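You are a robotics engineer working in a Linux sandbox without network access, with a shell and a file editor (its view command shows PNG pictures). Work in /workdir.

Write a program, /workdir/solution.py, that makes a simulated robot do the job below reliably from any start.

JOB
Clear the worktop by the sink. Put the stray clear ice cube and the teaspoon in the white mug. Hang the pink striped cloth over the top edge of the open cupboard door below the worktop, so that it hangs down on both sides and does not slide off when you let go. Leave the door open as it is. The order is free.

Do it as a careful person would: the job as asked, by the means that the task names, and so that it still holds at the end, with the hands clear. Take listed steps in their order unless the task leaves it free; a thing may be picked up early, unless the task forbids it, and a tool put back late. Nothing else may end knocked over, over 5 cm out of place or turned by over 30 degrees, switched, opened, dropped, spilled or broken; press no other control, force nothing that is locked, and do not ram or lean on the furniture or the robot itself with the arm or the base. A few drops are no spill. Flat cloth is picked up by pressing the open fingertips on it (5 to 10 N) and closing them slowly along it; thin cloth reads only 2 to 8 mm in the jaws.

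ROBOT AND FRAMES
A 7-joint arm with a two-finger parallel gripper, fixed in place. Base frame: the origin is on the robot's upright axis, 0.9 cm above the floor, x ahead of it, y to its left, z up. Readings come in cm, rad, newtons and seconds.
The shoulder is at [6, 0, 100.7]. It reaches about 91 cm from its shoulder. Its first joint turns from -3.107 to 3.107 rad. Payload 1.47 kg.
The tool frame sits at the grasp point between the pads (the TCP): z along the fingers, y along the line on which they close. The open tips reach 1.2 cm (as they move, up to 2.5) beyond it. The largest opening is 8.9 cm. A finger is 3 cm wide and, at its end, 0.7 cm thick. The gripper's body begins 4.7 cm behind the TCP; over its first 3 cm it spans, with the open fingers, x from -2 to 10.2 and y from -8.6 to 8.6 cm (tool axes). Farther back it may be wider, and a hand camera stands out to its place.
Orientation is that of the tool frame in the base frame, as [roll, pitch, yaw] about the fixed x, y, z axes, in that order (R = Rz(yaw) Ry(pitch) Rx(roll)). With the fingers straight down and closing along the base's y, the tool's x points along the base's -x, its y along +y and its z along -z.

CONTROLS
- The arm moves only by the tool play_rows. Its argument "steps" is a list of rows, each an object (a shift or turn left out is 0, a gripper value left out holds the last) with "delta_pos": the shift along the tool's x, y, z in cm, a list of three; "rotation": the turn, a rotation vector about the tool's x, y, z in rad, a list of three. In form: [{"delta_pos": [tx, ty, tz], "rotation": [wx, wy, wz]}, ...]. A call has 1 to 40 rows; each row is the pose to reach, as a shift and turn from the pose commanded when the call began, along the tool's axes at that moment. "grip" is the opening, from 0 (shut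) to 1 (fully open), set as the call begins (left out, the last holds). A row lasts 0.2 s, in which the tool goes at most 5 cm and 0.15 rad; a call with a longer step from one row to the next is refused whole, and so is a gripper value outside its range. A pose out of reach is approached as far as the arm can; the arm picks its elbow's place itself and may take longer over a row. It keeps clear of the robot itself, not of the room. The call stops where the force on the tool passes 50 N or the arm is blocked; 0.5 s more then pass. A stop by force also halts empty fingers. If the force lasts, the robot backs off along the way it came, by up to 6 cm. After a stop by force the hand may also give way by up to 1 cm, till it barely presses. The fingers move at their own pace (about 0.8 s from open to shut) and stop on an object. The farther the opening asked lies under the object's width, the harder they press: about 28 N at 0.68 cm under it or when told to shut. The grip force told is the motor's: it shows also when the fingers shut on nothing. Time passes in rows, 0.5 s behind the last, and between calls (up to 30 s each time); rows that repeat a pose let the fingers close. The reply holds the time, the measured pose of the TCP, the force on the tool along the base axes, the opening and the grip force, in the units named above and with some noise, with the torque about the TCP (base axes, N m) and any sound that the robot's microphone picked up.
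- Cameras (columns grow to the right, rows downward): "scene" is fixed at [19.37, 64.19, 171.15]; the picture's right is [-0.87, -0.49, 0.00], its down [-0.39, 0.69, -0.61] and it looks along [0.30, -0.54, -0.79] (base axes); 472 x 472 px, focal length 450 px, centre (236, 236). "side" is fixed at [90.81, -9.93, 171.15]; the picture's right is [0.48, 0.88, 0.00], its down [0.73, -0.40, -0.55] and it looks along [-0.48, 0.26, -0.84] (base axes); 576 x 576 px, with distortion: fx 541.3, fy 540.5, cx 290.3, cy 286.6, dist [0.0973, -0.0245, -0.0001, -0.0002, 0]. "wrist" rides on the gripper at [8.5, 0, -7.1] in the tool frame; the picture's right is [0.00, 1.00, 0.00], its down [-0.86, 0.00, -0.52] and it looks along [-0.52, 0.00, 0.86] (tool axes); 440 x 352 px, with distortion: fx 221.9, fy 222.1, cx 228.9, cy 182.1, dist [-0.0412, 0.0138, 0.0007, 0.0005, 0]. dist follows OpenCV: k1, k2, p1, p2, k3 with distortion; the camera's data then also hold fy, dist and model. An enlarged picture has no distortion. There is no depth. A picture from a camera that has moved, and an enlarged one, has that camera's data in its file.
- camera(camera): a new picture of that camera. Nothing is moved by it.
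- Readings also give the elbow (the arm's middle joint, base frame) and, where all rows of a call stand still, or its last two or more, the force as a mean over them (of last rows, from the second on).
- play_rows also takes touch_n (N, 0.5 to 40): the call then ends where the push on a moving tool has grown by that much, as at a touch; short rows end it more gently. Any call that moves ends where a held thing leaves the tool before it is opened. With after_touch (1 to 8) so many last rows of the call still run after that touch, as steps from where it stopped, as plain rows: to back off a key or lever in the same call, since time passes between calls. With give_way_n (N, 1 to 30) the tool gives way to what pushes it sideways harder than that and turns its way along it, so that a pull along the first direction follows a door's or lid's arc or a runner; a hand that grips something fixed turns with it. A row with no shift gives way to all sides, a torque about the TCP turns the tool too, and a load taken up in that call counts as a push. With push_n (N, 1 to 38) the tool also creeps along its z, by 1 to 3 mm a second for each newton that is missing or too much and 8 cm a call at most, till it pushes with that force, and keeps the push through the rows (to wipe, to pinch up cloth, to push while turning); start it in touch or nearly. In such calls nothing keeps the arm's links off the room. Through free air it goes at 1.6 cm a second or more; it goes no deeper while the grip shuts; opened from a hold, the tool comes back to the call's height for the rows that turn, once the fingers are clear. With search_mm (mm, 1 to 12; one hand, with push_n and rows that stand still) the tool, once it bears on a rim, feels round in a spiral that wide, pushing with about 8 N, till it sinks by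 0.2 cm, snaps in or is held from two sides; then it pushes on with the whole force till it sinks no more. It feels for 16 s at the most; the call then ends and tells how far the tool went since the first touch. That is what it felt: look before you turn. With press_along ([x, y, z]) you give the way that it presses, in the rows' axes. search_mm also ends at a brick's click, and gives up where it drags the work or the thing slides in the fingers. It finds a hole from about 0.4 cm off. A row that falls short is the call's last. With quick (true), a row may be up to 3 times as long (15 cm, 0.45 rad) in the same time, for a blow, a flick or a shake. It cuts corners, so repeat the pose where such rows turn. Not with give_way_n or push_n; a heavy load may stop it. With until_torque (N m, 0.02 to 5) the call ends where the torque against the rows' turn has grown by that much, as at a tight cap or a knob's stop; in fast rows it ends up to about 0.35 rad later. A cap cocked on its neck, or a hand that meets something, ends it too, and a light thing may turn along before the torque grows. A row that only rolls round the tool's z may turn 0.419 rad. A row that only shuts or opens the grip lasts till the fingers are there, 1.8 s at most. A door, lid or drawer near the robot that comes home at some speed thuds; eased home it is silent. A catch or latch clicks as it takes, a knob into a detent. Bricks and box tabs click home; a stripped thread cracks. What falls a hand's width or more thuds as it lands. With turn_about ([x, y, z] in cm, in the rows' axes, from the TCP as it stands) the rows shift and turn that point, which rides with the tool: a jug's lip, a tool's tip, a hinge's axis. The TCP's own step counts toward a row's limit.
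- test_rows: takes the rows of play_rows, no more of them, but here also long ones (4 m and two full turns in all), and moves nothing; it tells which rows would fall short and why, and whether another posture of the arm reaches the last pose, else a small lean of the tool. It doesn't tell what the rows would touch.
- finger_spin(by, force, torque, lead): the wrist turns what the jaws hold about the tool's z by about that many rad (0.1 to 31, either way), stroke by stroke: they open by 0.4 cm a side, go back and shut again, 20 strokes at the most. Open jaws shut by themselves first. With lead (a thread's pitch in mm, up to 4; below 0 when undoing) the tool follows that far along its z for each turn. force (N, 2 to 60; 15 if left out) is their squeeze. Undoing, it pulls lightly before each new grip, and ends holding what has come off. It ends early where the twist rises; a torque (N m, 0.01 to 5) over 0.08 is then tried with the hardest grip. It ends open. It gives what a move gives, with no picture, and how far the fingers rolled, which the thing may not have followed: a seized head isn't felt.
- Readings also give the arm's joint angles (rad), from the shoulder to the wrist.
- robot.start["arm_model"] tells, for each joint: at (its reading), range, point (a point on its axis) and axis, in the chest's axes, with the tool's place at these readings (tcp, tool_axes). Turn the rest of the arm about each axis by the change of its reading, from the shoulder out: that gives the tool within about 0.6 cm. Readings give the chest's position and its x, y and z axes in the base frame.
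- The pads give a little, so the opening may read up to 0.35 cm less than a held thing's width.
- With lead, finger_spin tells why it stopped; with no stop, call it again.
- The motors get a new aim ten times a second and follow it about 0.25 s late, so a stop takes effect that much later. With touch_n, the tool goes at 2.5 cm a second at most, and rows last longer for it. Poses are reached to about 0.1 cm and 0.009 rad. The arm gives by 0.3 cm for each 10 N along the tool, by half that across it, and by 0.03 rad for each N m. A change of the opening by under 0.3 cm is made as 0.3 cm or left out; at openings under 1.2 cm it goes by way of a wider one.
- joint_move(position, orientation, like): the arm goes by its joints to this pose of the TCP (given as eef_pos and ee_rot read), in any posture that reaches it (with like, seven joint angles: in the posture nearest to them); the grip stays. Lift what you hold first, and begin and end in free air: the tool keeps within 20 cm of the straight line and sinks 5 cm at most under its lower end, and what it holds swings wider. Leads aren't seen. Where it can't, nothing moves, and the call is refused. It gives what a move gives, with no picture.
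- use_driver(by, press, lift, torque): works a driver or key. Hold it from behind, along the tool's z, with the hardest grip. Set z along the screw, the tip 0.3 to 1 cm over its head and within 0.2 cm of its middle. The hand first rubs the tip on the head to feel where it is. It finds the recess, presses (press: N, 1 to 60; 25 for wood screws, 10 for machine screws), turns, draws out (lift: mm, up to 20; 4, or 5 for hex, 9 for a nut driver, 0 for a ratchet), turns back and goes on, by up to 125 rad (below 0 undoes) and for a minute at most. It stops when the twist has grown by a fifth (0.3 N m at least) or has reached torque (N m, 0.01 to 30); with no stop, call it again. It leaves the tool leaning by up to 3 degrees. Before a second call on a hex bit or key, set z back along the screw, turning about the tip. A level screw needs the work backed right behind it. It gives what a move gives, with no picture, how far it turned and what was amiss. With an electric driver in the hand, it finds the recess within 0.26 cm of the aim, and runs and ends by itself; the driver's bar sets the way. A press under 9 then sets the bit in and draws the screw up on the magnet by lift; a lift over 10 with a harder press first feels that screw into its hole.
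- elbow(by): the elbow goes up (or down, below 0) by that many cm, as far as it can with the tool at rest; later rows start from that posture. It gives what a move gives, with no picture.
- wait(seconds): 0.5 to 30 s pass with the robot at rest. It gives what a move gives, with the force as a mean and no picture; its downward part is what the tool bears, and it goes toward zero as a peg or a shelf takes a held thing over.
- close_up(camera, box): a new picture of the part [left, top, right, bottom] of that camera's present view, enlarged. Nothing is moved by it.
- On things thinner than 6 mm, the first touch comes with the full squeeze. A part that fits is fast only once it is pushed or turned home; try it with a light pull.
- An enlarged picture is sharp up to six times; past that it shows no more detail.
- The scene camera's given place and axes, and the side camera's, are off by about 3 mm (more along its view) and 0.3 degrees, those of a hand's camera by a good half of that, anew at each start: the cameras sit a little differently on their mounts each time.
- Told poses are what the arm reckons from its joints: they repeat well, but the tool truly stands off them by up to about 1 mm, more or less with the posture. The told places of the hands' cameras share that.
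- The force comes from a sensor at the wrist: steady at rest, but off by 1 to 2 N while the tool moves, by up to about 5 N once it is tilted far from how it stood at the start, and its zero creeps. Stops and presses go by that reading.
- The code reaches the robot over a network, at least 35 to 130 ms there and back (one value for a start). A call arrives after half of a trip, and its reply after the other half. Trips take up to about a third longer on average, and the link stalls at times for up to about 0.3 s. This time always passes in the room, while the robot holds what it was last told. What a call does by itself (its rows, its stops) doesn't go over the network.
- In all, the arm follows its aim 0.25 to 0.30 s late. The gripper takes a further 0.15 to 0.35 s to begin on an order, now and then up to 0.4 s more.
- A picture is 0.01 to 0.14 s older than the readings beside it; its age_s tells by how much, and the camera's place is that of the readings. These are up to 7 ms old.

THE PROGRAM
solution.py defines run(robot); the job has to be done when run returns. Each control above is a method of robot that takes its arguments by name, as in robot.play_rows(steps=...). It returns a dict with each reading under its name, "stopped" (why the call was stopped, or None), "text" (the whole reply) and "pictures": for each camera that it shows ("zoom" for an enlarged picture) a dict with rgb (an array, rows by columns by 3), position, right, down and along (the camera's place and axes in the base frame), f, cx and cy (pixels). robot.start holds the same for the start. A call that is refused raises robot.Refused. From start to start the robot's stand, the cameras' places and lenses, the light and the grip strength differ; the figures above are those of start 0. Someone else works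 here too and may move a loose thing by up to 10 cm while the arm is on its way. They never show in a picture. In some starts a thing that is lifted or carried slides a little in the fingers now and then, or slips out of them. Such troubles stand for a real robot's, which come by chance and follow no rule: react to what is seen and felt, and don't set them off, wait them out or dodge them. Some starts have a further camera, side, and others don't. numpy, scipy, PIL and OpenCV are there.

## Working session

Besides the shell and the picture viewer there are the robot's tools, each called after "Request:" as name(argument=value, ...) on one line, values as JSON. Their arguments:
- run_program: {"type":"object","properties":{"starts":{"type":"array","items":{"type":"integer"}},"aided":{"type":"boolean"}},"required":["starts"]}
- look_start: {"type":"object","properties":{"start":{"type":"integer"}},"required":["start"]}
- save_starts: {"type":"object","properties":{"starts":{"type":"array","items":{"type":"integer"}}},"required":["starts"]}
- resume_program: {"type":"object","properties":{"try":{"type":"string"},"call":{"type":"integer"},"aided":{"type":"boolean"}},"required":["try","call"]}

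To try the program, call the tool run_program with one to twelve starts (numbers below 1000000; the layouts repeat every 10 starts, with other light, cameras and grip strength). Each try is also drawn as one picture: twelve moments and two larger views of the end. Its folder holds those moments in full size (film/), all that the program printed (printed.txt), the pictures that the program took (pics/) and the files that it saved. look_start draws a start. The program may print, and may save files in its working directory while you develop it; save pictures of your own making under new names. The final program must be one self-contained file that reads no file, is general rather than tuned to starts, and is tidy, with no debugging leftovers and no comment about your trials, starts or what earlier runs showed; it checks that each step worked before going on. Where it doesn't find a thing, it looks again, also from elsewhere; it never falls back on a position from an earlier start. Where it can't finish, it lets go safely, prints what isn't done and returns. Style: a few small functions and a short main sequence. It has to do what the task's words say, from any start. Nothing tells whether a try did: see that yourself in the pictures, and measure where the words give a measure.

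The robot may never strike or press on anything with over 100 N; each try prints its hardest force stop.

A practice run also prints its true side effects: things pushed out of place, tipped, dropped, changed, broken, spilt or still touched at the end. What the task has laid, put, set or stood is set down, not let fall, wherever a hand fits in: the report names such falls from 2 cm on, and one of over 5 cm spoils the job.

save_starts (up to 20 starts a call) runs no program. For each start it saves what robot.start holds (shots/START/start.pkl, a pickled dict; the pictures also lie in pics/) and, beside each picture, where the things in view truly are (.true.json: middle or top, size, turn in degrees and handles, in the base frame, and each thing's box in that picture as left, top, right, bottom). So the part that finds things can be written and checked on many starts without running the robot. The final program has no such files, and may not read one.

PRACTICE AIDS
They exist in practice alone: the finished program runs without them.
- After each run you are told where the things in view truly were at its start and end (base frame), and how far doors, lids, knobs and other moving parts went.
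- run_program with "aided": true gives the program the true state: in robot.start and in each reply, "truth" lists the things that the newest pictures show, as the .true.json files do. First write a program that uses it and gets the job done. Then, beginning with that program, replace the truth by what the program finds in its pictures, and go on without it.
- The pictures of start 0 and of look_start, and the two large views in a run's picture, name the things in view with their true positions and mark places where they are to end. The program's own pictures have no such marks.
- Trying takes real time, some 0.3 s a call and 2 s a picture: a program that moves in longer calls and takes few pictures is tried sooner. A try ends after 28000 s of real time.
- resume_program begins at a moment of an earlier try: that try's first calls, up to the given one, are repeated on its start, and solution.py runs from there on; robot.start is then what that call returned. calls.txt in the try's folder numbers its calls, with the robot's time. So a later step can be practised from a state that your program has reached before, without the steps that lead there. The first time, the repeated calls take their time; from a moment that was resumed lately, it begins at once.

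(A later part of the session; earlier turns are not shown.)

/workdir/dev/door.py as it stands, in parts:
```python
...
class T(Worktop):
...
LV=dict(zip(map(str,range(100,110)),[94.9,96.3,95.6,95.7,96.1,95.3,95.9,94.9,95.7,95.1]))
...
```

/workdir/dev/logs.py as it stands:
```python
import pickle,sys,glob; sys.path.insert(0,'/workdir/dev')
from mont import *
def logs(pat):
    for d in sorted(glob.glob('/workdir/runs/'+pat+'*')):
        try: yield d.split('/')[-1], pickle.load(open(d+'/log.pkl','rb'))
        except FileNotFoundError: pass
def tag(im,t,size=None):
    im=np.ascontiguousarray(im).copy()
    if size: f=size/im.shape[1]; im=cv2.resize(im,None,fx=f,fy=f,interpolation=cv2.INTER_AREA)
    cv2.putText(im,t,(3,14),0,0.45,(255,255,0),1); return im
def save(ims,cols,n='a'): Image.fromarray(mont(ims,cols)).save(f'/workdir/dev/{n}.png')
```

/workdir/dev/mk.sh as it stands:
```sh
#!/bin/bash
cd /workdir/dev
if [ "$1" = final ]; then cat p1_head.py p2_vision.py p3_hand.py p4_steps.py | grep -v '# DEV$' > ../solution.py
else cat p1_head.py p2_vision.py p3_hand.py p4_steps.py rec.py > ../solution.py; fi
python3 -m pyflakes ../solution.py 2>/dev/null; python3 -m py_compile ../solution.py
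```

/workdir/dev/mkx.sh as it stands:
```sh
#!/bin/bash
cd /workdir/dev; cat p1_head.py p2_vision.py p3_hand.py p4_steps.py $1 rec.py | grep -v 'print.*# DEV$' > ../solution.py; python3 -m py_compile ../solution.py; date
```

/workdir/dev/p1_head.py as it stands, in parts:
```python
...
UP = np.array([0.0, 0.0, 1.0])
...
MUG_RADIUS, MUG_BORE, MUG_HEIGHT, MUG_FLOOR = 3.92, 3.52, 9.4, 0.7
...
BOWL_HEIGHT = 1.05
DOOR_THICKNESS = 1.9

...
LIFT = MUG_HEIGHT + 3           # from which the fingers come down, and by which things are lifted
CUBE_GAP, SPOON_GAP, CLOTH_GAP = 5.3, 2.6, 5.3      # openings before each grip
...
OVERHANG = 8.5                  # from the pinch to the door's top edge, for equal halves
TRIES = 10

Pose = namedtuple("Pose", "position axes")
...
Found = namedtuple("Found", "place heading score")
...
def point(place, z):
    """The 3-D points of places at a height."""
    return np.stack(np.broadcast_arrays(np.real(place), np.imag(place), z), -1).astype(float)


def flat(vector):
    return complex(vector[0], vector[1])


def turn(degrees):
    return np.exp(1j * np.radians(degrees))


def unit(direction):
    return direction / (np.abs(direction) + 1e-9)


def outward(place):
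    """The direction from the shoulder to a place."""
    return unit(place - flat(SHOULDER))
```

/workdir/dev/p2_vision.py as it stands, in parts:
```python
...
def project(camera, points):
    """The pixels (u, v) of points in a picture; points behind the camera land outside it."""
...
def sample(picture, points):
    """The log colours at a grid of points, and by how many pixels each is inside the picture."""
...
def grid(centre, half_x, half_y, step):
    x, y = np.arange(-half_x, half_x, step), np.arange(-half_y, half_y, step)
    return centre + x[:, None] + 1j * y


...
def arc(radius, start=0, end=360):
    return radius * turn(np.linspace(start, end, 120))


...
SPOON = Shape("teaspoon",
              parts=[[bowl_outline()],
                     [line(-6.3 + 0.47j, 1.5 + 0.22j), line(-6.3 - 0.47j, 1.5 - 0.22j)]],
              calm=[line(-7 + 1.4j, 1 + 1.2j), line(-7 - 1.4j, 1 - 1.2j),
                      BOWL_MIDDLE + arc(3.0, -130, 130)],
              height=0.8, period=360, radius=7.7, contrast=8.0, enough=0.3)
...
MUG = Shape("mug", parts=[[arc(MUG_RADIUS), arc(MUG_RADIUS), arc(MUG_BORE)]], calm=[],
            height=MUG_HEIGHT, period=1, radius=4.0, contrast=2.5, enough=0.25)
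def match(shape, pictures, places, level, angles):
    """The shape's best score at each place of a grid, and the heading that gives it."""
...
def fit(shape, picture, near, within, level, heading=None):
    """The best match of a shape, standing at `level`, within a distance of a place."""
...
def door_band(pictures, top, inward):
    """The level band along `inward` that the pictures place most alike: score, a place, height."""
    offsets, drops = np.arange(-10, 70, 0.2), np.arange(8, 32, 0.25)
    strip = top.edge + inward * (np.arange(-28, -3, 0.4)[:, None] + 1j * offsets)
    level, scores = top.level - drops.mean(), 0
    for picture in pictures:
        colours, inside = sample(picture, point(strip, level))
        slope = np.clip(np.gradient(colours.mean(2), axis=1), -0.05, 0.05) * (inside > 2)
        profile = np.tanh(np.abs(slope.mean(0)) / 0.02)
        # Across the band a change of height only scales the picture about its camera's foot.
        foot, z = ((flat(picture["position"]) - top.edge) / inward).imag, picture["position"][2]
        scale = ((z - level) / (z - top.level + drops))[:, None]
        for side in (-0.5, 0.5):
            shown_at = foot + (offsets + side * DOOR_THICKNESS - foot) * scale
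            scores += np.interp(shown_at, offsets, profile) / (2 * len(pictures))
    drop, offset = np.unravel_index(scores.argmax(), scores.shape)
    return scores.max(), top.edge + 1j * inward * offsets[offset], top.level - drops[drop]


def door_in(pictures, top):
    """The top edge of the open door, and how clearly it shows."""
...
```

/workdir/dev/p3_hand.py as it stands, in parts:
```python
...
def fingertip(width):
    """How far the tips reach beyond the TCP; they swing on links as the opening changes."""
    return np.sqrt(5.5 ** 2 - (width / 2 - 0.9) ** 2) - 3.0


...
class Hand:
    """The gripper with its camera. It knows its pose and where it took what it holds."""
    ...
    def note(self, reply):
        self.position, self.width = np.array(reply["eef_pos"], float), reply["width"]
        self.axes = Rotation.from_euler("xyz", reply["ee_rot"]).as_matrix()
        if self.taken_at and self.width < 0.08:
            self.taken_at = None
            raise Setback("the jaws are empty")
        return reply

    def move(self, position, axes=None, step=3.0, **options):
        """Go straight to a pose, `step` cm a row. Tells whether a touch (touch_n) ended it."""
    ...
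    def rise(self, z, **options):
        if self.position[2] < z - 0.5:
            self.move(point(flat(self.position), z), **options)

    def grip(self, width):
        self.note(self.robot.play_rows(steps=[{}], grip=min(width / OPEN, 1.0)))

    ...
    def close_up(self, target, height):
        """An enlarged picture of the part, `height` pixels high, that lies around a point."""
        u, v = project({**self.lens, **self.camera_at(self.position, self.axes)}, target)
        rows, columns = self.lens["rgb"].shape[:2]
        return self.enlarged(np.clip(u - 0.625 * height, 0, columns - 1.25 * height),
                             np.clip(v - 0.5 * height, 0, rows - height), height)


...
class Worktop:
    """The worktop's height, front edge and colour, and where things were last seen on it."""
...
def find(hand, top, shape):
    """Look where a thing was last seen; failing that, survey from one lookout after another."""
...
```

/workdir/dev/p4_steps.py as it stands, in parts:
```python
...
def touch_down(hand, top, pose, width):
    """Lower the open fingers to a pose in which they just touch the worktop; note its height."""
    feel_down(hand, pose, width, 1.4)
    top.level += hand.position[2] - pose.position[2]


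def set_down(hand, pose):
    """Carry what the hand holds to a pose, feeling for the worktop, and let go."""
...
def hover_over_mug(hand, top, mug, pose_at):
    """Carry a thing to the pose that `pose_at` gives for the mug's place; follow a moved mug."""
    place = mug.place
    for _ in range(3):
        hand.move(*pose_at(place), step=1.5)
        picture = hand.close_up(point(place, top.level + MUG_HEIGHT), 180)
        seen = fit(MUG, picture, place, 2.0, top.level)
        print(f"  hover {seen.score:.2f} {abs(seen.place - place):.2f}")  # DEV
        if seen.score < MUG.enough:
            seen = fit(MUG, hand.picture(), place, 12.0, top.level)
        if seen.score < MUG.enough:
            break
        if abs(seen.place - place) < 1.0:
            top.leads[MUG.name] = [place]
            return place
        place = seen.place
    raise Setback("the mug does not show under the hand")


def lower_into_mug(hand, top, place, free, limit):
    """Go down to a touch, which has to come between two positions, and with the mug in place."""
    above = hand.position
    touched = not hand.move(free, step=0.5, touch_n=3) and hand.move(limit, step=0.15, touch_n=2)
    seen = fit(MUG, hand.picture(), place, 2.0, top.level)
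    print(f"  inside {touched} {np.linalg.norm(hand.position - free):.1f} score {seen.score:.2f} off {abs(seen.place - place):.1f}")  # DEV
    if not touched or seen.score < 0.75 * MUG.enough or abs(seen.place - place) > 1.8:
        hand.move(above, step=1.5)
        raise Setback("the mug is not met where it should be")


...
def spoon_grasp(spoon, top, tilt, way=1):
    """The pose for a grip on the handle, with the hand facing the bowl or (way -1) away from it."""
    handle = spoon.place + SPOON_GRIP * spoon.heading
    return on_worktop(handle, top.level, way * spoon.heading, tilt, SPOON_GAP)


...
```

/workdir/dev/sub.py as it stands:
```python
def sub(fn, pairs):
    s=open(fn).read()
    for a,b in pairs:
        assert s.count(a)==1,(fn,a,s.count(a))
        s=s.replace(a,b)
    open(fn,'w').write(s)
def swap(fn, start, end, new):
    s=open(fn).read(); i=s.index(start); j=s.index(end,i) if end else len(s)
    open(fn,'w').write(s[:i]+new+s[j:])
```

View /workdir/dev/a.png

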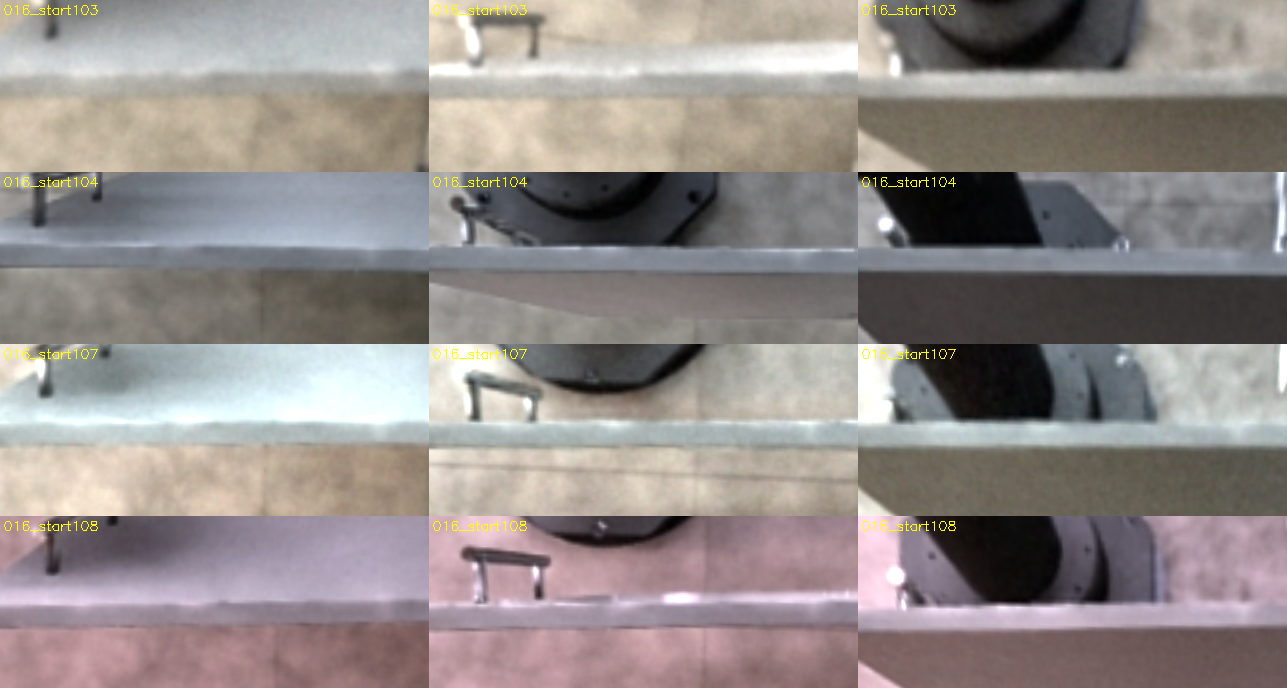

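```bash
cd /workdir/dev; cat > door2.py <<'E'
from door import *
from multiprocessing import Pool
C=pickle.load(open('/tmp/doors.pkl','rb'))
def mk(hue,sat,thick):
  def door_band(pictures, top, inward):
    offsets, drops = np.arange(-10, 70, 0.2), np.arange(8, 32, 0.25)
    strip = top.edge + inward * (np.arange(-28, -3, 0.4)[:, None] + 1j * offsets)
    level, scores = top.level - drops.mean(), 0
    for picture in pictures:
        colours, inside = sample(picture, point(strip, level))
        tones = [colours.mean(2), hue*(colours[...,0]-colours[...,2])]
        slope = np.clip(np.gradient(tones, axis=2), -0.05, 0.05) * (inside > 2)
        profile = np.tanh(np.hypot(*slope.mean(1)) / sat)
        foot, z = ((flat(picture["position"]) - top.edge) / inward).imag, picture["position"][2]
        scale = ((z - level) / (z - top.level + drops))[:, None]
        for side in (-0.5, 0.5):
            shown_at = foot + (offsets + side * thick - foot) * scale
            scores += np.interp(shown_at, offsets, profile) / (2 * len(pictures))
    drop, offset = np.unravel_index(scores.argmax(), scores.shape)
    ALT.append(scores[np.abs(drops-17.6)>1.5].max())
    return scores.max(), top.edge + 1j * inward * offsets[offset], top.level - drops[drop]
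  return door_band
ALT=[]
def job(par):
    S.door_band=mk(*par); R=[]
    for n,D,v in C:
        top=T(); vars(top).update(v); ALT.clear(); d,s=door_in(D,top); R.append((top.level-d.height,s,s-max(ALT)))
    R=np.array(R)
    return par,'drop',R[:,0].min().round(2),R[:,0].max().round(2),R[:,0].std().round(2),'score',R[:,1].min().round(2),'margin',np.sort(R[:,2])[:4].round(3),np.median(R[:,2]).round(3)
if __name__=='__main__':
    with Pool(4) as P:
        for r in P.map(job,[(0,.02,1.9),(1,.02,1.9),(2,.02,1.9),(2,.03,1.9),(2,.03,1.75),(2,.05,1.75),(1,.03,1.75),(3,.04,1.8)]): print(*r)
E
time python3 door2.py
```

```text
(0, 0.02, 1.9) drop 17.0 19.75 0.49 score 0.78 margin [0.    0.002 0.007 0.035] 0.106
(1, 0.02, 1.9) drop 17.0 18.0 0.22 score 0.93 margin [0.063 0.069 0.072 0.098] 0.143
(2, 0.02, 1.9) drop 17.0 17.75 0.17 score 0.96 margin [0.049 0.052 0.084 0.089] 0.135
(2, 0.03, 1.9) drop 17.0 17.75 0.18 score 0.89 margin [0.095 0.103 0.119 0.15 ] 0.183
(2, 0.03, 1.75) drop 17.0 17.75 0.18 score 0.89 margin [0.122 0.129 0.136 0.143] 0.186
(2, 0.05, 1.75) drop 17.0 17.75 0.18 score 0.73 margin [0.12  0.126 0.127 0.129] 0.164
(1, 0.03, 1.75) drop 17.25 18.0 0.18 score 0.84 margin [0.119 0.134 0.14  0.144] 0.181
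(3, 0.04, 1.8) drop 17.0 18.0 0.2 score 0.83 margin [0.117 0.125 0.133 0.134] 0.18
real	1m37.105s
user	2m9.344s
sys	1m3.072s
```

```bash
cd /workdir/dev; python3 - <<'E'
from sub import *
sub('p2_vision.py',[("""        slope = np.clip(np.gradient(colours.mean(2), axis=1), -0.05, 0.05) * (inside > 2)
        profile = np.tanh(np.abs(slope.mean(0)) / 0.02)
""","""        shade, hue = colours.mean(2), 2 * (colours[..., 0] - colours[..., 2])
        slopes = np.clip(np.gradient([shade, hue], axis=2), -0.05, 0.05) * (inside > 2)
        profile = np.tanh(np.hypot(*slopes.mean(1)) / 0.03)
""")])
sub('p1_head.py',[("DOOR_THICKNESS = 1.9","DOOR_THICKNESS = 1.8")])
E
./mk.sh final
cat > mugoff.py <<'E'
from door import *
from scipy.spatial.transform import Rotation
ims=[]
for n,L in logs('016'):
    tr=open(f'/workdir/runs/{n}/trace.txt').read().split('\n'); true=LV[n[-3:]]-4.7
    lv=[]
    for l in tr:
        if 'touch_down' in l and 'stopped' in l:
            p=np.array(eval(re.search(r' p=(\[[^]]*\])',l).group(1))); A=Rotation.from_euler('xyz',eval(re.search(r' r=(\[[^]]*\])',l).group(1))).as_matrix()
            w=CUBE_GAP if 'cube' in l else SPOON_GAP
            lv.append((p+A@[-1.5,0,fingertip(w)])[2])
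    look=[e for e in L if 'look_closely<find<look_into_mug' in e['who']][-2]
    c=look['pic']; guess=flat(np.array(c['position'])+np.array(c['along'])*(true-c['position'][2])/c['along'][2])
    m=fit(MUG,c,guess,2,true).place
    hov=[e for e in L if 'hover_over_mug<spoon' in e['who']][-1]; ins=[e for e in L if 'lower_into_mug<spoon' in e['who']][-1]
    out=f'{n[-3:]} level err {np.round(np.array(lv)-true,2)}'
    for e in(hov,ins):
        u=unit(m-flat(e['pic']['position'])); out+=f' || camz {e["pic"]["position"][2]-true-9.4:.1f}'
        for z in(lv[-1],lv[0],true):
            s=fit(MUG,e['pic'],m,2,z); out+=f' {s.score:.2f} {(s.place-m)/u:.1f}'
    print(out)
    im=ins['pic']['rgb'].copy()
    for z,col in((lv[-1],(255,0,0)),(true,(0,255,0))):
        for u,v in zip(*project(ins['pic'],point(m+arc(MUG_RADIUS)[::3],z+9.4))): cv2.circle(im,(int(u),int(v)),1,col,-1)
    ims.append(tag(im,n))
save(ims[:6],3)
E
python3 mugoff.py
```

```text
100 level err [-0.01 -0.02] || camz 15.4 0.43 0.8-0.1j 0.43 0.7-0.1j 0.43 0.7-0.1j || camz 4.5 0.30 1.6-0.0j 0.30 1.6-0.0j 0.30 1.6-0.0j
101 level err [-0.   -0.04] || camz 15.3 0.45 0.5-0.2j 0.45 0.5-0.2j 0.45 0.5-0.2j || camz 4.3 0.34 1.2-0.2j 0.33 1.1-0.3j 0.33 1.1-0.3j
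102 level err [ 0.   -0.03 -0.03] || camz 15.6 0.33 0.2+0.3j 0.34 0.2+0.3j 0.34 0.2+0.3j || camz 4.1 0.39 0.5+0.3j 0.37 0.4+0.4j 0.37 0.4+0.4j
103 level err [0.04 0.03] || camz 15.4 0.45 0.5+0.1j 0.45 0.5+0.1j 0.45 0.5+0.1j || camz 4.4 0.32 1.0+0.2j 0.32 1.0+0.2j 0.32 1.1+0.2j
104 level err [ 0.   -0.03] || camz 15.4 0.34 -0.3-0.8j 0.33 -0.0-0.6j 0.33 -0.0-0.6j || camz 4.3 0.26 -0.4-0.5j 0.25 -0.3-0.4j 0.25 -0.3-0.4j
105 level err [-0.02 -0.1 ] || camz 15.3 0.38 0.1+0.2j 0.37 -0.1+0.3j 0.38 -0.1+0.3j || camz 3.9 0.42 0.3+0.4j 0.38 0.2+0.5j 0.37 0.2+0.5j
106 level err [-0.08 -0.04] || camz 15.4 0.32 -0.1-0.5j 0.32 -0.0-0.5j 0.32 -0.1-0.5j || camz 4.3 0.30 0.2-0.4j 0.33 0.3-0.4j 0.30 0.1-0.2j
107 level err [-0.01 -0.03] || camz 15.5 0.43 0.7-0.3j 0.42 0.6-0.3j 0.42 0.6-0.3j || camz 4.5 0.40 1.3-0.5j 0.41 1.2-0.5j 0.41 1.2-0.5j
108 level err [-0.01 -0.04] || camz 15.5 0.36 0.3-0.4j 0.36 0.2-0.3j 0.36 0.2-0.3j || camz 4.3 0.44 0.7-0.2j 0.44 0.6-0.2j 0.44 0.6-0.2j
109 level err [-0.07 -0.05 -0.07] || camz 15.3 0.39 0.6+0.3j 0.39 0.6+0.3j 0.38 0.7+0.3j || camz 4.1 0.39 1.1+0.2j 0.39 1.1+0.2j 0.43 1.0+0.3j
```

View /workdir/dev/a.png

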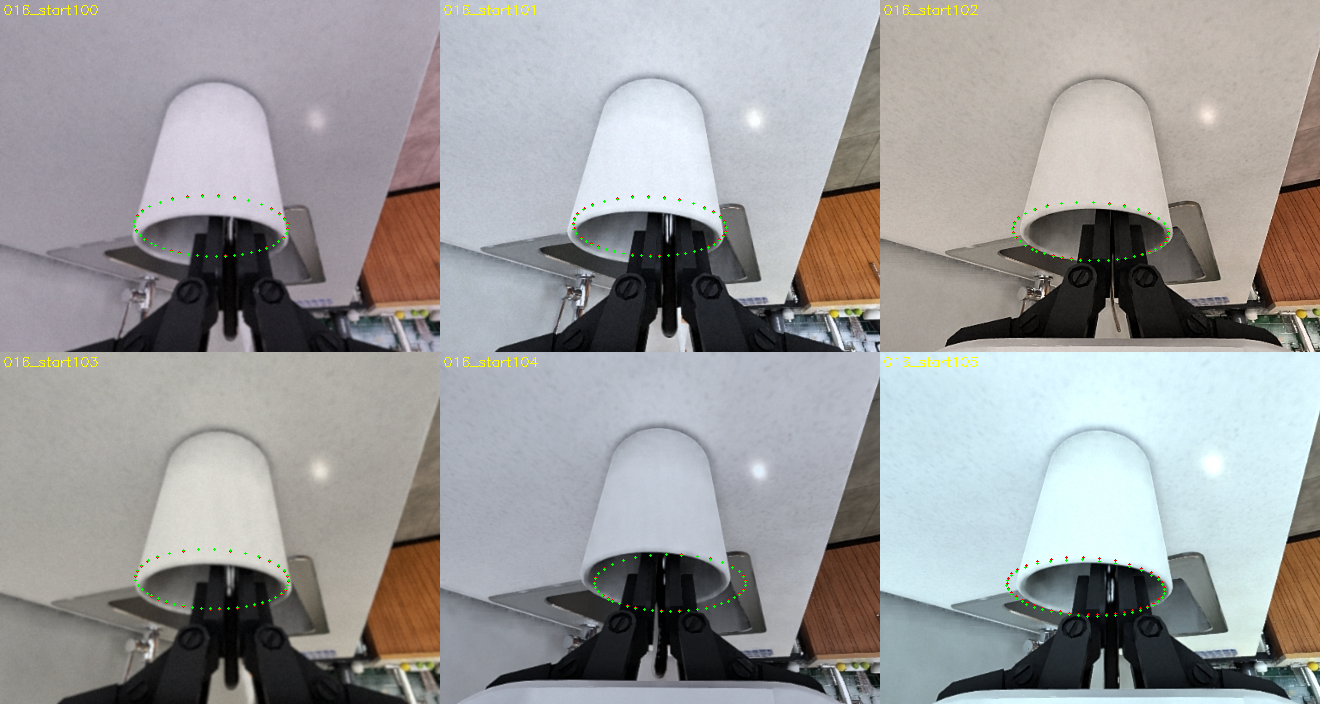

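```bash
cd /workdir/dev; cat > mug2.py <<'E'
from door import *
import collections
R=collections.defaultdict(list)
for pre in ('011','012','013','015','016'):
  for n,L in logs(pre):
    m=None
    for e in L:
        t=e['truth'].get('mug'); true=(t['centre'][2] if t else LV.get(n[-3:],0))-4.7
        c=e['pic']
        if 'look_closely<find<look_into_mug' in e['who'] or 'look_closely<find<cube_into' in e['who']:
            guess=flat(np.array(c['position'])+np.array(c['along'])*(true-c['position'][2])/c['along'][2])
            f=fit(MUG,c,guess,2,true); m=f.place; R['top'].append((f.score,0,0,n))
        for key in('hover_over_mug<cube','hover_over_mug<spoon','hover_over_mug<hover','lower_into_mug<cube','lower_into_mug<spoon'):
            if key in e['who']:
                pl=grid(m,17,17,0.1); sc,_=match(MUG,[c],pl,true,[0]); d=np.abs(pl-m)
                k=np.unravel_index((sc*(d<2.5)).argmax(),sc.shape); k2=np.unravel_index((sc*(np.abs(pl-pl[k])>2.5)*(d<12)).argmax(),sc.shape)
                R[key].append((sc[k],d[k],sc[k2],n))
for k,v in R.items():
    a=np.array([x[:3] for x in v]); print(k,len(a),'score',np.sort(a[:,0])[:5].round(2),'off',np.sort(a[:,1])[-5:].round(1),'else',np.sort(a[:,2])[-4:].round(2),'ratio',np.sort(a[:,0]/(a[:,2]+1e-9))[:4].round(2))
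E
python3 mug2.py
```

```text
top 298 score [0.49 0.52 0.52 0.53 0.53] off [0. 0. 0. 0. 0.] else [0. 0. 0. 0.] ratio [4.86040294e+08 5.18470943e+08 5.24081707e+08 5.27583241e+08]
hover_over_mug<cube 30 score [0.36 0.37 0.37 0.38 0.38] off [0.3 0.3 0.3 0.4 0.4] else [0.26 0.26 0.26 0.28] ratio [1.44 1.5  1.55 1.55]
lower_into_mug<cube 30 score [0.3  0.32 0.33 0.33 0.34] off [0.3 0.3 0.3 0.3 0.4] else [0.21 0.22 0.23 0.24] ratio [1.42 1.45 1.54 1.57]
hover_over_mug<spoon 32 score [0.39 0.41 0.43 0.45 0.46] off [0.7 0.9 0.9 0.9 0.9] else [0.32 0.33 0.35 0.36] ratio [1.35 1.43 1.46 1.46]
lower_into_mug<spoon 30 score [0.32 0.33 0.34 0.34 0.35] off [1.1 1.2 1.3 1.4 1.6] else [0.25 0.26 0.28 0.29] ratio [1.27 1.29 1.47 1.52]
hover_over_mug<hover 5 score [0.5  0.51 0.52 0.54 0.62] off [0.2 0.5 0.5 0.6 0.6] else [0.29 0.3  0.31 0.36] ratio [1.7  1.71 1.75 1.77]
```

```bash
cd /workdir/dev; python3 - <<'E'
from sub import *
sub('p4_steps.py',[("""        picture = hand.close_up(point(place, top.level + MUG_HEIGHT), 180)
        seen = fit(MUG, picture, place, 2.0, top.level)
""","""        picture = hand.close_up(point(place, top.level + MUG_HEIGHT), 240)
        seen = fit(MUG, picture, place, MOVED, top.level)
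"""),("""        if seen.score < MUG.enough:
            seen = fit(MUG, hand.picture(), place, 12.0, top.level)
        if seen.score < MUG.enough:
            break
""","""        if seen.score < 0.7 * MUG.enough:
            break
"""),
("    seen = fit(MUG, hand.picture(), place, 2.0, top.level)\n","    seen = fit(MUG, hand.picture(), place, MOVED, top.level)\n"),
("    if not touched or seen.score < 0.75 * MUG.enough or abs(seen.place - place) > 1.8:","    if not touched or abs(seen.place - place) > 3.0:")])
sub('p1_head.py',[("TRIES = 10","MOVED = 12.0                    # how far from its last place the mug is looked for under the hand\nTRIES = 10")])
E
cat > x_mug.py <<'E'

# ---- fault experiment: the mug is not where it was noted ----
_S = {"n": 0}
_hover = hover_over_mug
def hover_over_mug(hand, top, mug, pose_at):
    rng = _S.setdefault("rng", np.random.default_rng(int(hand.robot.start["pictures"]["scene"]["position"][0] * 1000)))
    _S["n"] += 1
    if _S["n"] <= 2:
        d = rng.uniform(3, 10) * turn(rng.uniform(80, 280)) * outward(mug.place)
        print("STALE", np.round(d, 1))
        mug = mug._replace(place=mug.place + d)
    return _hover(hand, top, mug, pose_at)
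E
cat mkx.sh; ./mkx.sh x_mug.py; awk 'length>100' p*.py | grep -v DEV
```

```text
#!/bin/bash
cd /workdir/dev; cat p1_head.py p2_vision.py p3_hand.py p4_steps.py $1 rec.py | grep -v 'print.*# DEV$' > ../solution.py; python3 -m py_compile ../solution.py; date
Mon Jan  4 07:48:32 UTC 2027
```

Request:
run_program(starts=[70,71,73,74,76,108], aided=true)

```text
start 70: the program ran to its end; ended at 214 s after 112 calls; force stops 0; side effects: none; picture: runs/017_start70/film.png
truly, at the start (base frame, cm): ice cube middle [71.4, 14.1, 91.4], turned -4.0 degrees; mug middle [62.7, 32.6, 94.9], turned 86.0 degrees; teaspoon middle [59.4, 15.0, 90.8], turned -4.0 degrees; bar cloth middle [72.5, -10.1, 90.2], its own corners [[58.2, 6.9, 90.4], [55.7, -23.3, 90.3], [85.9, -26.4, 90.3], [88.4, 3.8, 90.2]], 100% lying open
truly, at the end (base frame, cm): ice cube middle [63.8, 31.7, 92.1], turned 29.0 degrees; mug middle [62.6, 32.6, 94.9], turned 85.0 degrees; teaspoon middle [62.6, 32.5, 96.9], turned -121.0 degrees; bar cloth middle [27.9, 37.5, 67.2], its own corners [[39.1, 33.2, 70.4], [19.1, 41.2, 59.8], [16.3, 39.0, 57.6], [28.5, 30.2, 56.6]], 25% lying open
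truly, parts that move: right sink unit sink cupboard door turns from 0 (shut) to 94 (open) degrees: 80.5 at the start, 80.5 to 80.5 on the way, 80.5 at the end
STALE (-6.8+2.5j)
Setback: the jaws are empty
STALE (-9.5-3j)
All three steps are done.

start 71: the program ran to its end; ended at 185 s after 98 calls; force stops 0; side effects: none; picture: runs/017_start71/film.png
truly, at the start (base frame, cm): ice cube middle [67.4, 17.3, 92.8], turned -1.0 degrees; mug middle [57.6, 35.2, 96.3], turned 89.0 degrees; teaspoon middle [55.4, 17.4, 92.3], turned -1.0 degrees; bar cloth middle [70.1, -6.8, 91.6], its own corners [[54.7, 9.2, 91.8], [54.2, -21.1, 91.7], [84.5, -22.2, 91.7], [85.1, 8.1, 91.6]], 100% lying open
truly, at the end (base frame, cm): ice cube middle [58.5, 33.8, 93.5], turned 31.0 degrees; mug middle [57.6, 35.0, 96.3], turned 90.0 degrees; teaspoon middle [57.2, 34.5, 98.1], turned -116.0 degrees; bar cloth middle [25.4, 35.4, 67.9], its own corners [[40.4, 35.7, 59.8], [10.8, 37.7, 64.3], [22.6, 33.0, 58.9], [36.0, 32.3, 59.9]], 17% lying open
truly, parts that move: right sink unit sink cupboard door turns from 0 (shut) to 94 (open) degrees: 86.6 at the start, 86.6 to 86.6 on the way, 86.6 at the end
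STALE (-3.2-3.7j)
STALE (0.5-4.9j)
All three steps are done.

start 73: the program ran to its end; ended at 193 s after 98 calls; force stops 0; side effects: none; picture: runs/017_start73/film.png
truly, at the start (base frame, cm): ice cube middle [68.5, 20.6, 92.3], turned 3.0 degrees; mug middle [57.7, 37.9, 95.7], turned 93.0 degrees; teaspoon middle [56.5, 20.1, 91.7], turned 3.0 degrees; bar cloth middle [72.5, -3.3, 91.1], its own corners [[56.2, 11.8, 91.2], [57.4, -18.5, 91.1], [87.8, -17.9, 91.2], [86.6, 12.4, 91.1]], 100% lying open
truly, at the end (base frame, cm): ice cube middle [57.3, 37.2, 93.0], turned 31.0 degrees; mug middle [57.5, 38.0, 95.7], turned 93.0 degrees; teaspoon middle [58.9, 36.9, 97.6], turned -107.0 degrees; bar cloth middle [25.3, 38.3, 67.4], its own corners [[40.3, 38.0, 60.3], [11.6, 40.9, 64.9], [21.8, 36.1, 57.9], [35.0, 35.4, 58.4]], 17% lying open
truly, parts that move: right sink unit sink cupboard door turns from 0 (shut) to 94 (open) degrees: 81.2 at the start, 81.2 to 81.2 on the way, 81.2 at the end
STALE (-1.2-3.8j)
STALE (-5.3+1.1j)
All three steps are done.

start 74: the program ran to its end; ended at 190 s after 98 calls; force stops 0; side effects: none; picture: runs/017_start74/film.png
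truly, at the start (base frame, cm): ice cube middle [67.1, 9.7, 92.7], turned -5.0 degrees; mug middle [58.6, 28.3, 96.1], turned 85.0 degrees; teaspoon middle [55.2, 10.7, 92.1], turned -5.0 degrees; bar cloth middle [68.0, -14.6, 91.4], its own corners [[53.8, 2.5, 91.6], [51.1, -27.6, 91.5], [81.3, -30.9, 91.5], [84.0, -0.8, 91.4]], 100% lying open
truly, at the end (base frame, cm): ice cube middle [59.4, 27.5, 93.4], turned 35.0 degrees; mug middle [58.6, 28.2, 96.1], turned 85.0 degrees; teaspoon middle [59.2, 27.4, 98.0], turned -116.0 degrees; bar cloth middle [26.5, 29.4, 67.8], its own corners [[41.5, 29.5, 59.6], [12.0, 31.9, 64.3], [23.5, 26.7, 59.0], [36.8, 26.3, 59.7]], 17% lying open
truly, parts that move: right sink unit sink cupboard door turns from 0 (shut) to 94 (open) degrees: 90 at the start, 90 to 90 on the way, 90 at the end
STALE (-6.4-3.5j)
STALE (4.6-6.5j)
All three steps are done.

start 76: the program ran to its end; ended at 189 s after 98 calls; force stops 0; side effects: none; picture: runs/017_start76/film.png
truly, at the start (base frame, cm): ice cube middle [72.1, 12.0, 92.4], turned -5.0 degrees; mug middle [63.8, 30.7, 95.9], turned 85.0 degrees; teaspoon middle [60.1, 13.1, 91.9], turned -5.0 degrees; bar cloth middle [72.8, -12.2, 91.2], its own corners [[58.7, 5.0, 91.4], [55.8, -25.1, 91.3], [85.9, -28.7, 91.3], [88.9, 1.4, 91.2]], 100% lying open
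truly, at the end (base frame, cm): ice cube middle [65.1, 28.6, 93.1], turned 18.0 degrees; mug middle [63.7, 30.4, 95.9], turned 86.0 degrees; teaspoon middle [63.4, 30.7, 98.1], turned -120.0 degrees; bar cloth middle [30.5, 31.0, 68.0], its own corners [[41.9, 32.1, 62.3], [18.6, 33.1, 68.3], [27.4, 25.7, 57.5], [33.2, 23.9, 58.9]], 19% lying open
truly, parts that move: top sink unit drawer slides from 0 (shut) to 475 (open) mm: 0 at the start, 0 to 0 on the way, 0 at the end; second sink unit drawer slides from 0 (shut) to 475 (open) mm: 0 at the start, 0 to 0 on the way, 0 at the end; right sink unit sink cupboard door turns from 0 (shut) to 94 (open) degrees: 92.3 at the start, 92.3 to 92.3 on the way, 92.3 at the end
STALE (-7.8+6.2j)
STALE (-4.8-4.4j)
All three steps are done.

start 108: the program ran to its end; ended at 269 s after 136 calls; force stops 0; side effects: none; picture: runs/017_start108/film.png
truly, at the start (base frame, cm): ice cube middle [65.3, 20.1, 92.3], turned 4.0 degrees; mug middle [54.1, 37.2, 95.7], turned 94.0 degrees; teaspoon middle [53.3, 19.3, 91.7], turned 4.0 degrees; bar cloth middle [69.8, -3.7, 91.0], its own corners [[53.2, 11.0, 91.2], [55.0, -19.2, 91.1], [85.4, -17.9, 91.1], [83.6, 12.3, 91.0]], 100% lying open
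truly, at the end (base frame, cm): ice cube middle [54.9, 36.0, 93.0], turned 39.0 degrees; mug middle [53.9, 37.1, 95.7], turned 94.0 degrees; teaspoon middle [53.7, 36.9, 97.7], turned -116.0 degrees; bar cloth middle [20.8, 34.6, 66.9], its own corners [[36.4, 37.4, 58.4], [8.0, 37.5, 57.6], [6.9, 29.9, 61.7], [34.7, 32.6, 60.4]], 23% lying open
truly, parts that move: right sink unit sink cupboard door turns from 0 (shut) to 94 (open) degrees: 87.7 at the start, 87.7 to 87.7 on the way, 87.7 at the end
STALE (-3.5-2.2j)
Setback: the jaws are empty
Setback: the jaws are empty
STALE (-4.5-7.7j)
All three steps are done.
```

```bash
cd /workdir/dev; cat > x_grip.py <<'E'

# ---- experiment: which grip holds the spoon best ----
def run(robot):
    global SPOON_GRIP
    hand = Hand(robot); top = Worktop(hand)
    home = None; out = {}
    for k in range(12):
        name, SPOON_GRIP, tilt, ask = [("A", -2.2, 48, 0), ("soft", -2.2, 48, 0.55), ("flat", -2.2, 5, 0), ("mid", -0.5, 48, 0)][k % 4]
        res = "?"
        try:
            spoon, _ = find(hand, top, SPOON)
            home = home or Found(spoon.place + 3 * spoon.heading, spoon.heading, 0)
            touch_down(hand, top, spoon_grasp(spoon, top, np.radians(tilt)), SPOON_GAP)
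            hand.taken_at = Pose(hand.position, hand.axes); z = hand.position[2]
            hand.grip(ask); hand.note(robot.play_rows(steps=[{}])); res = f"{hand.width:.2f}"
            hand.move(hand.position + LIFT * UP, step=1.5)
            res += f">{hand.width:.2f}"
            there = spoon_grasp(home, top, np.radians(tilt))
            set_down(hand, Pose(point(flat(there.position), z), there.axes))
            top.leads[SPOON.name] = [home.place]
        except hand.troubles as reason:
            res += f" LOST@{hand.position[2] - z:.0f}"
        out.setdefault(name, []).append(res)
    hand.rise(top.level + 15)
    for name in out: print(name, " | ".join(out[name]))
E
./mkx.sh x_grip.py
```

```text
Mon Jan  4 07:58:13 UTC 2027
```

Request:
run_program(starts=[61,70,71,73,102,108], aided=true)

```text
start 61: the program ran to its end; ended at 363 s after 168 calls; force stops 0; side effects: none; picture: runs/018_start61/film.png
truly, at the start (base frame, cm): ice cube middle [67.4, 17.3, 92.8], turned -1.0 degrees; mug middle [57.6, 35.2, 96.3], turned 89.0 degrees; teaspoon middle [55.4, 17.4, 92.3], turned -1.0 degrees; bar cloth middle [70.1, -6.8, 91.6], its own corners [[54.7, 9.2, 91.8], [54.2, -21.1, 91.7], [84.5, -22.2, 91.7], [85.1, 8.1, 91.6]], 100% lying open
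truly, at the end (base frame, cm): ice cube middle [67.4, 17.3, 92.8], turned -1.0 degrees; mug middle [57.6, 35.2, 96.3], turned 89.0 degrees; teaspoon middle [58.4, 17.4, 92.3], turned -1.0 degrees; bar cloth middle [70.1, -6.8, 91.6], its own corners [[54.7, 9.2, 91.8], [54.2, -21.1, 91.7], [84.5, -22.2, 91.7], [85.1, 8.1, 91.6]], 100% lying open
A 0.76>0.76 | 0.76>0.76 | 0.76>0.76
soft 0.76>0.76 | 0.76>0.76 | 0.76>0.76
flat ? LOST@-0 | 0.72>0.72 | 0.72>0.72
mid 0.65>0.65 | 0.65 LOST@7 | 0.65>0.65

start 70: the program ran to its end; ended at 331 s after 164 calls; force stops 0; side effects: none; picture: runs/018_start70/film.png
truly, at the start (base frame, cm): ice cube middle [71.4, 14.1, 91.4], turned -4.0 degrees; mug middle [62.7, 32.6, 94.9], turned 86.0 degrees; teaspoon middle [59.4, 15.0, 90.8], turned -4.0 degrees; bar cloth middle [72.5, -10.1, 90.2], its own corners [[58.2, 6.9, 90.4], [55.7, -23.3, 90.3], [85.9, -26.4, 90.3], [88.4, 3.8, 90.2]], 100% lying open
truly, at the end (base frame, cm): ice cube middle [71.4, 14.1, 91.4], turned -4.0 degrees; mug middle [62.7, 32.6, 94.9], turned 86.0 degrees; teaspoon middle [62.3, 14.8, 90.8], turned -6.0 degrees; bar cloth middle [72.5, -10.1, 90.2], its own corners [[58.2, 6.9, 90.4], [55.7, -23.3, 90.3], [85.9, -26.4, 90.3], [88.4, 3.8, 90.2]], 100% lying open
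A 0.75 LOST@10 | 0.75>0.75 | 0.75 LOST@12
soft 0.72 LOST@11 | 0.75>0.75 | ? LOST@12
flat 0.72>0.72 | 0.72>0.72 | 0.72>0.72
mid 0.64>0.64 | 0.68>0.68 | 0.68>0.68

start 71: the program ran to its end; ended at 382 s after 191 calls; force stops 0; side effects: teaspoon on the floor; picture: runs/018_start71/film.png
truly, at the start (base frame, cm): ice cube middle [67.4, 17.3, 92.8], turned -1.0 degrees; mug middle [57.6, 35.2, 96.3], turned 89.0 degrees; teaspoon middle [55.4, 17.4, 92.3], turned -1.0 degrees; bar cloth middle [70.1, -6.8, 91.6], its own corners [[54.7, 9.2, 91.8], [54.2, -21.1, 91.7], [84.5, -22.2, 91.7], [85.1, 8.1, 91.6]], 100% lying open
truly, at the end (base frame, cm): ice cube middle [67.4, 17.3, 92.8], turned -1.0 degrees; mug middle [57.6, 35.2, 96.3], turned 89.0 degrees; teaspoon middle [43.5, 11.1, 1.4], turned 49.0 degrees; bar cloth middle [70.1, -6.8, 91.6], its own corners [[54.7, 9.2, 91.8], [54.2, -21.1, 91.7], [84.5, -22.2, 91.7], [85.1, 8.1, 91.6]], 100% lying open
truly, parts that move: top sink unit drawer slides from 0 (shut) to 475 (open) mm: 0 at the start, 0 to 0 on the way, 0 at the end
A 0.71>0.71 | 0.71>0.71 | 0.71>0.71
soft 0.71>0.71 | 0.71>0.71 | 0.71 LOST@9
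flat 0.71>0.71 | 0.71>0.71 | 0.67 LOST@12
mid 0.63 LOST@11 | 0.63>0.63 | ? LOST@17

start 73: the program ran to its end; ended at 343 s after 158 calls; force stops 0; side effects: none; picture: runs/018_start73/film.png
truly, at the start (base frame, cm): ice cube middle [68.5, 20.6, 92.3], turned 3.0 degrees; mug middle [57.7, 37.9, 95.7], turned 93.0 degrees; teaspoon middle [56.5, 20.1, 91.7], turned 3.0 degrees; bar cloth middle [72.5, -3.3, 91.1], its own corners [[56.2, 11.8, 91.2], [57.4, -18.5, 91.1], [87.8, -17.9, 91.2], [86.6, 12.4, 91.1]], 100% lying open
truly, at the end (base frame, cm): ice cube middle [68.5, 20.6, 92.3], turned 3.0 degrees; mug middle [57.7, 37.9, 95.7], turned 93.0 degrees; teaspoon middle [59.3, 20.2, 91.7], turned 3.0 degrees; bar cloth middle [72.5, -3.3, 91.1], its own corners [[56.2, 11.8, 91.2], [57.4, -18.5, 91.1], [87.8, -17.9, 91.2], [86.6, 12.4, 91.1]], 100% lying open
A 0.78>0.78 | 0.71>0.71 | 0.71>0.71
soft 0.78>0.78 | 0.78>0.78 | 0.71 LOST@7
flat 0.71>0.71 | 0.71 LOST@9 | 0.71>0.71
mid 0.65 LOST@9 | 0.65 LOST@9 | 0.65>0.65

start 102: the program ran to its end; ended at 372 s after 174 calls; force stops 0; side effects: none; picture: runs/018_start102/film.png
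truly, at the start (base frame, cm): ice cube middle [71.5, 11.2, 92.2], turned -4.0 degrees; mug middle [62.7, 29.6, 95.6], turned 86.0 degrees; teaspoon middle [59.5, 12.0, 91.6], turned -4.0 degrees; bar cloth middle [72.9, -13.0, 91.0], its own corners [[58.4, 3.8, 91.1], [56.2, -26.4, 91.0], [86.5, -29.1, 91.0], [88.6, 1.1, 91.0]], 100% lying open
truly, at the end (base frame, cm): ice cube middle [71.5, 11.2, 92.2], turned -4.0 degrees; mug middle [62.7, 29.6, 95.6], turned 86.0 degrees; teaspoon middle [62.4, 11.6, 91.7], turned -4.0 degrees; bar cloth middle [72.9, -13.0, 91.0], its own corners [[58.4, 3.8, 91.1], [56.2, -26.4, 91.0], [86.5, -29.1, 91.0], [88.6, 1.1, 91.0]], 100% lying open
A 0.71>0.71 | 0.71 LOST@8 | 0.75>0.75
soft 0.71>0.71 | 0.75>0.75 | 0.75>0.75
flat 0.71>0.71 | 0.71>0.71 | 0.71>0.71
mid 0.65>0.65 | 0.68>0.68 | 0.65>0.65

start 108: the program ran to its end; ended at 390 s after 174 calls; force stops 0; side effects: none; picture: runs/018_start108/film.png
truly, at the start (base frame, cm): ice cube middle [65.3, 20.1, 92.3], turned 4.0 degrees; mug middle [54.1, 37.2, 95.7], turned 94.0 degrees; teaspoon middle [53.3, 19.3, 91.7], turned 4.0 degrees; bar cloth middle [69.8, -3.7, 91.0], its own corners [[53.2, 11.0, 91.2], [55.0, -19.2, 91.1], [85.4, -17.9, 91.1], [83.6, 12.3, 91.0]], 100% lying open
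truly, at the end (base frame, cm): ice cube middle [65.3, 20.1, 92.3], turned 4.0 degrees; mug middle [54.1, 37.2, 95.7], turned 94.0 degrees; teaspoon middle [56.2, 19.4, 91.7], turned 2.0 degrees; bar cloth middle [69.8, -3.7, 91.0], its own corners [[53.2, 11.0, 91.2], [55.0, -19.2, 91.1], [85.4, -17.9, 91.1], [83.6, 12.3, 91.0]], 100% lying open
A 0.77>0.77 | 0.77>0.77 | 0.70>0.70
soft 0.77>0.70 | 0.77>0.77 | 0.77>0.77
flat 0.70>0.70 | 0.70 LOST@12 | 0.70>0.70
mid 0.64>0.64 | 0.64>0.64 | 0.64>0.64
```

```bash
cd /workdir/dev; cat > lost.py <<'E'
import glob,re,numpy as np
for f in sorted(glob.glob('/workdir/runs/0*/trace.txt')):
    L=open(f).read().split('\n'); last=None; pend=None; z0=None
    for l in L:
        m=re.search(r"\('tea', (\[[^]]*\]), ([-\d.]+), (\d+)",l)
        if m:
            cur=(np.array(eval(m.group(1))),float(m.group(2)),int(m.group(3)))
            if pend:
                d=(complex(*cur[0][:2])-complex(*last[0][:2]))/np.exp(1j*np.radians(last[1]))
                print(f.split('/')[-2],pend,'shift along,across',np.round(d,1),'turn',cur[1]-last[1],'tilt',cur[2],'z',cur[0][2]); pend=None
            if cur[0][2]<94: last=cur
        if 'grip<hold' in l or re.match(r'[\d.]+ grip ',l): z0=eval(re.search(r' p=(\[[^]]*\])',l).group(1))[2]
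        if 'left the tool' in l and last and z0:
            p=eval(re.search(r' p=(\[[^]]*\])',l).group(1)); r=eval(re.search(r' r=(\[[^]]*\])',l).group(1))
            pend=f'h={p[2]-z0:.0f} pitch={r[1]:.1f}'
E
python3 lost.py; grep -n "left the tool" ../runs/018_start71/trace.txt | cut -c1-120
```

```text
005_start1 h=0 pitch=-0.9 shift along,across (0.3+0.5j) turn 1.0 tilt 5 z 92.3
005_start1 h=8 pitch=-0.9 shift along,across (-0.7+0j) turn 0.0 tilt 5 z 92.3
005_start1 h=21 pitch=-0.1 shift along,across (1+7.9j) turn -8.0 tilt 17 z 92.3
005_start6 h=14 pitch=0.5 shift along,across (2.8+16.8j) turn -133.0 tilt 129 z 97.5
005_start7 h=0 pitch=-0.9 shift along,across (0.3-0.5j) turn -2.0 tilt 0 z 90.9
005_start7 h=21 pitch=0.3 shift along,across (3+10.8j) turn -119.0 tilt 9 z 90.9
005_start9 h=10 pitch=0.5 shift along,across (2.7+16.6j) turn -126.0 tilt 89 z 96.9
010_start39 h=18 pitch=0.3 shift along,across (11.8+11.5j) turn -143.0 tilt 176 z 91.1
011_start41 h=9 pitch=-0.8 shift along,across (-2.4-0.2j) turn 0.0 tilt 18 z 92.3
012_start51 h=6 pitch=-0.8 shift along,across (-0.9-0j) turn 2.0 tilt 0 z 92.3
012_start56 h=6 pitch=-0.8 shift along,across (-0.7-0.2j) turn -1.0 tilt 0 z 91.9
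012_start56 h=11 pitch=-0.8 shift along,across (-4.1-0.7j) turn 11.0 tilt 18 z 91.9
012_start57 h=9 pitch=-0.8 shift along,across (-2.6+0j) turn -3.0 tilt 0 z 90.9
013_start51 h=12 pitch=-0.8 shift along,across (-6-0.6j) turn 0.0 tilt 0 z 92.3
014_start62 h=5 pitch=-0.8 shift along,across (-0.4+0.3j) turn -1.0 tilt 13 z 91.6
014_start62 h=12 pitch=0.0 shift along,across (-4.5-3j) turn 0.0 tilt 176 z 91.7
015_start61 h=6 pitch=-0.8 shift along,across (-0.6-0j) turn 0.0 tilt 0 z 92.3
015_start61 h=8 pitch=-0.8 shift along,across (-2.5-0.1j) turn -1.0 tilt 5 z 92.3
015_start61 h=8 pitch=-0.5 shift along,across (-2.4+0.3j) turn -2.0 tilt 176 z 92.4
015_start63 h=11 pitch=-0.3 shift along,across (-4.6+1.4j) turn 18.0 tilt 0 z 91.7
015_start64 h=8 pitch=0.0 shift along,across (-1.8+0j) turn 0.0 tilt 0 z 92.1
015_start68 h=7 pitch=-0.5 shift along,across (-2.3-0.4j) turn 2.0 tilt 5 z 91.7
017_start108 h=12 pitch=-0.8 shift along,across (-4.4+0j) turn -1.0 tilt 5 z 91.7
017_start108 h=5 pitch=-0.8 shift along,across (-0.3+0.3j) turn -1.0 tilt 13 z 91.7
017_start70 h=6 pitch=-0.8 shift along,across (-0.4-0j) turn 0.0 tilt 0 z 90.8
018_start102 h=8 pitch=-0.8 shift along,across (-2.1+3.2j) turn 22.0 tilt 176 z 91.7
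018_start108 h=12 pitch=-0.1 shift along,across (-6.5+1.5j) turn -2.0 tilt 13 z 91.7
018_start61 h=7 pitch=-0.8 shift along,across (-1.3-0.2j) turn 0.0 tilt 5 z 92.3
018_start70 h=10 pitch=-0.8 shift along,across (-3.1-0.2j) turn -2.0 tilt 18 z 90.9
018_start70 h=11 pitch=-0.8 shift along,across (-3.7+2.7j) turn 47.0 tilt 0 z 90.8
018_start70 h=12 pitch=-0.8 shift along,across (-9.3+0.2j) turn 1.0 tilt 13 z 90.8
018_start71 h=11 pitch=-0.8 shift along,across (-3.1-0j) turn 9.0 tilt 18 z 92.3
018_start71 h=9 pitch=-0.8 shift along,across (-2.2+1.7j) turn -3.0 tilt 176 z 92.4
018_start71 h=12 pitch=-0.1 shift along,across (-12.5-8j) turn 50.0 tilt 176 z 1.4
018_start73 h=9 pitch=-0.8 shift along,across (-2.5-0.2j) turn 1.0 tilt 0 z 91.7
018_start73 h=9 pitch=-0.1 shift along,across (-3+0.4j) turn 0.0 tilt 13 z 91.7
018_start73 h=9 pitch=-0.8 shift along,across (-1.7-0.7j) turn 12.0 tilt 13 z 91.7
018_start73 h=7 pitch=-0.8 shift along,across (-0.8-0.5j) turn -11.0 tilt 5 z 91.7
59:122.5 move {} p=[57.16, 17.16, 104.91] r=[3.134, -0.836, 0.046] w=0.0 F=[-0.3, -0.8, -0.5] j=[-0.159, -0.244, 0.461, 
135:289.8 move {} p=[55.5, 17.39, 103.51] r=[3.14, -0.834, 0.0] w=0.4 F=[-0.4, -0.7, -0.3] j=[-0.232, -0.291, 0.552, 2.4
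146:310.9 move {} p=[55.41, 18.85, 106.65] r=[-3.139, -0.089, 0.019] w=0.0 F=[-0.1, -0.4, 0.4] j=[0.23, 0.103, 0.155, 1.
```

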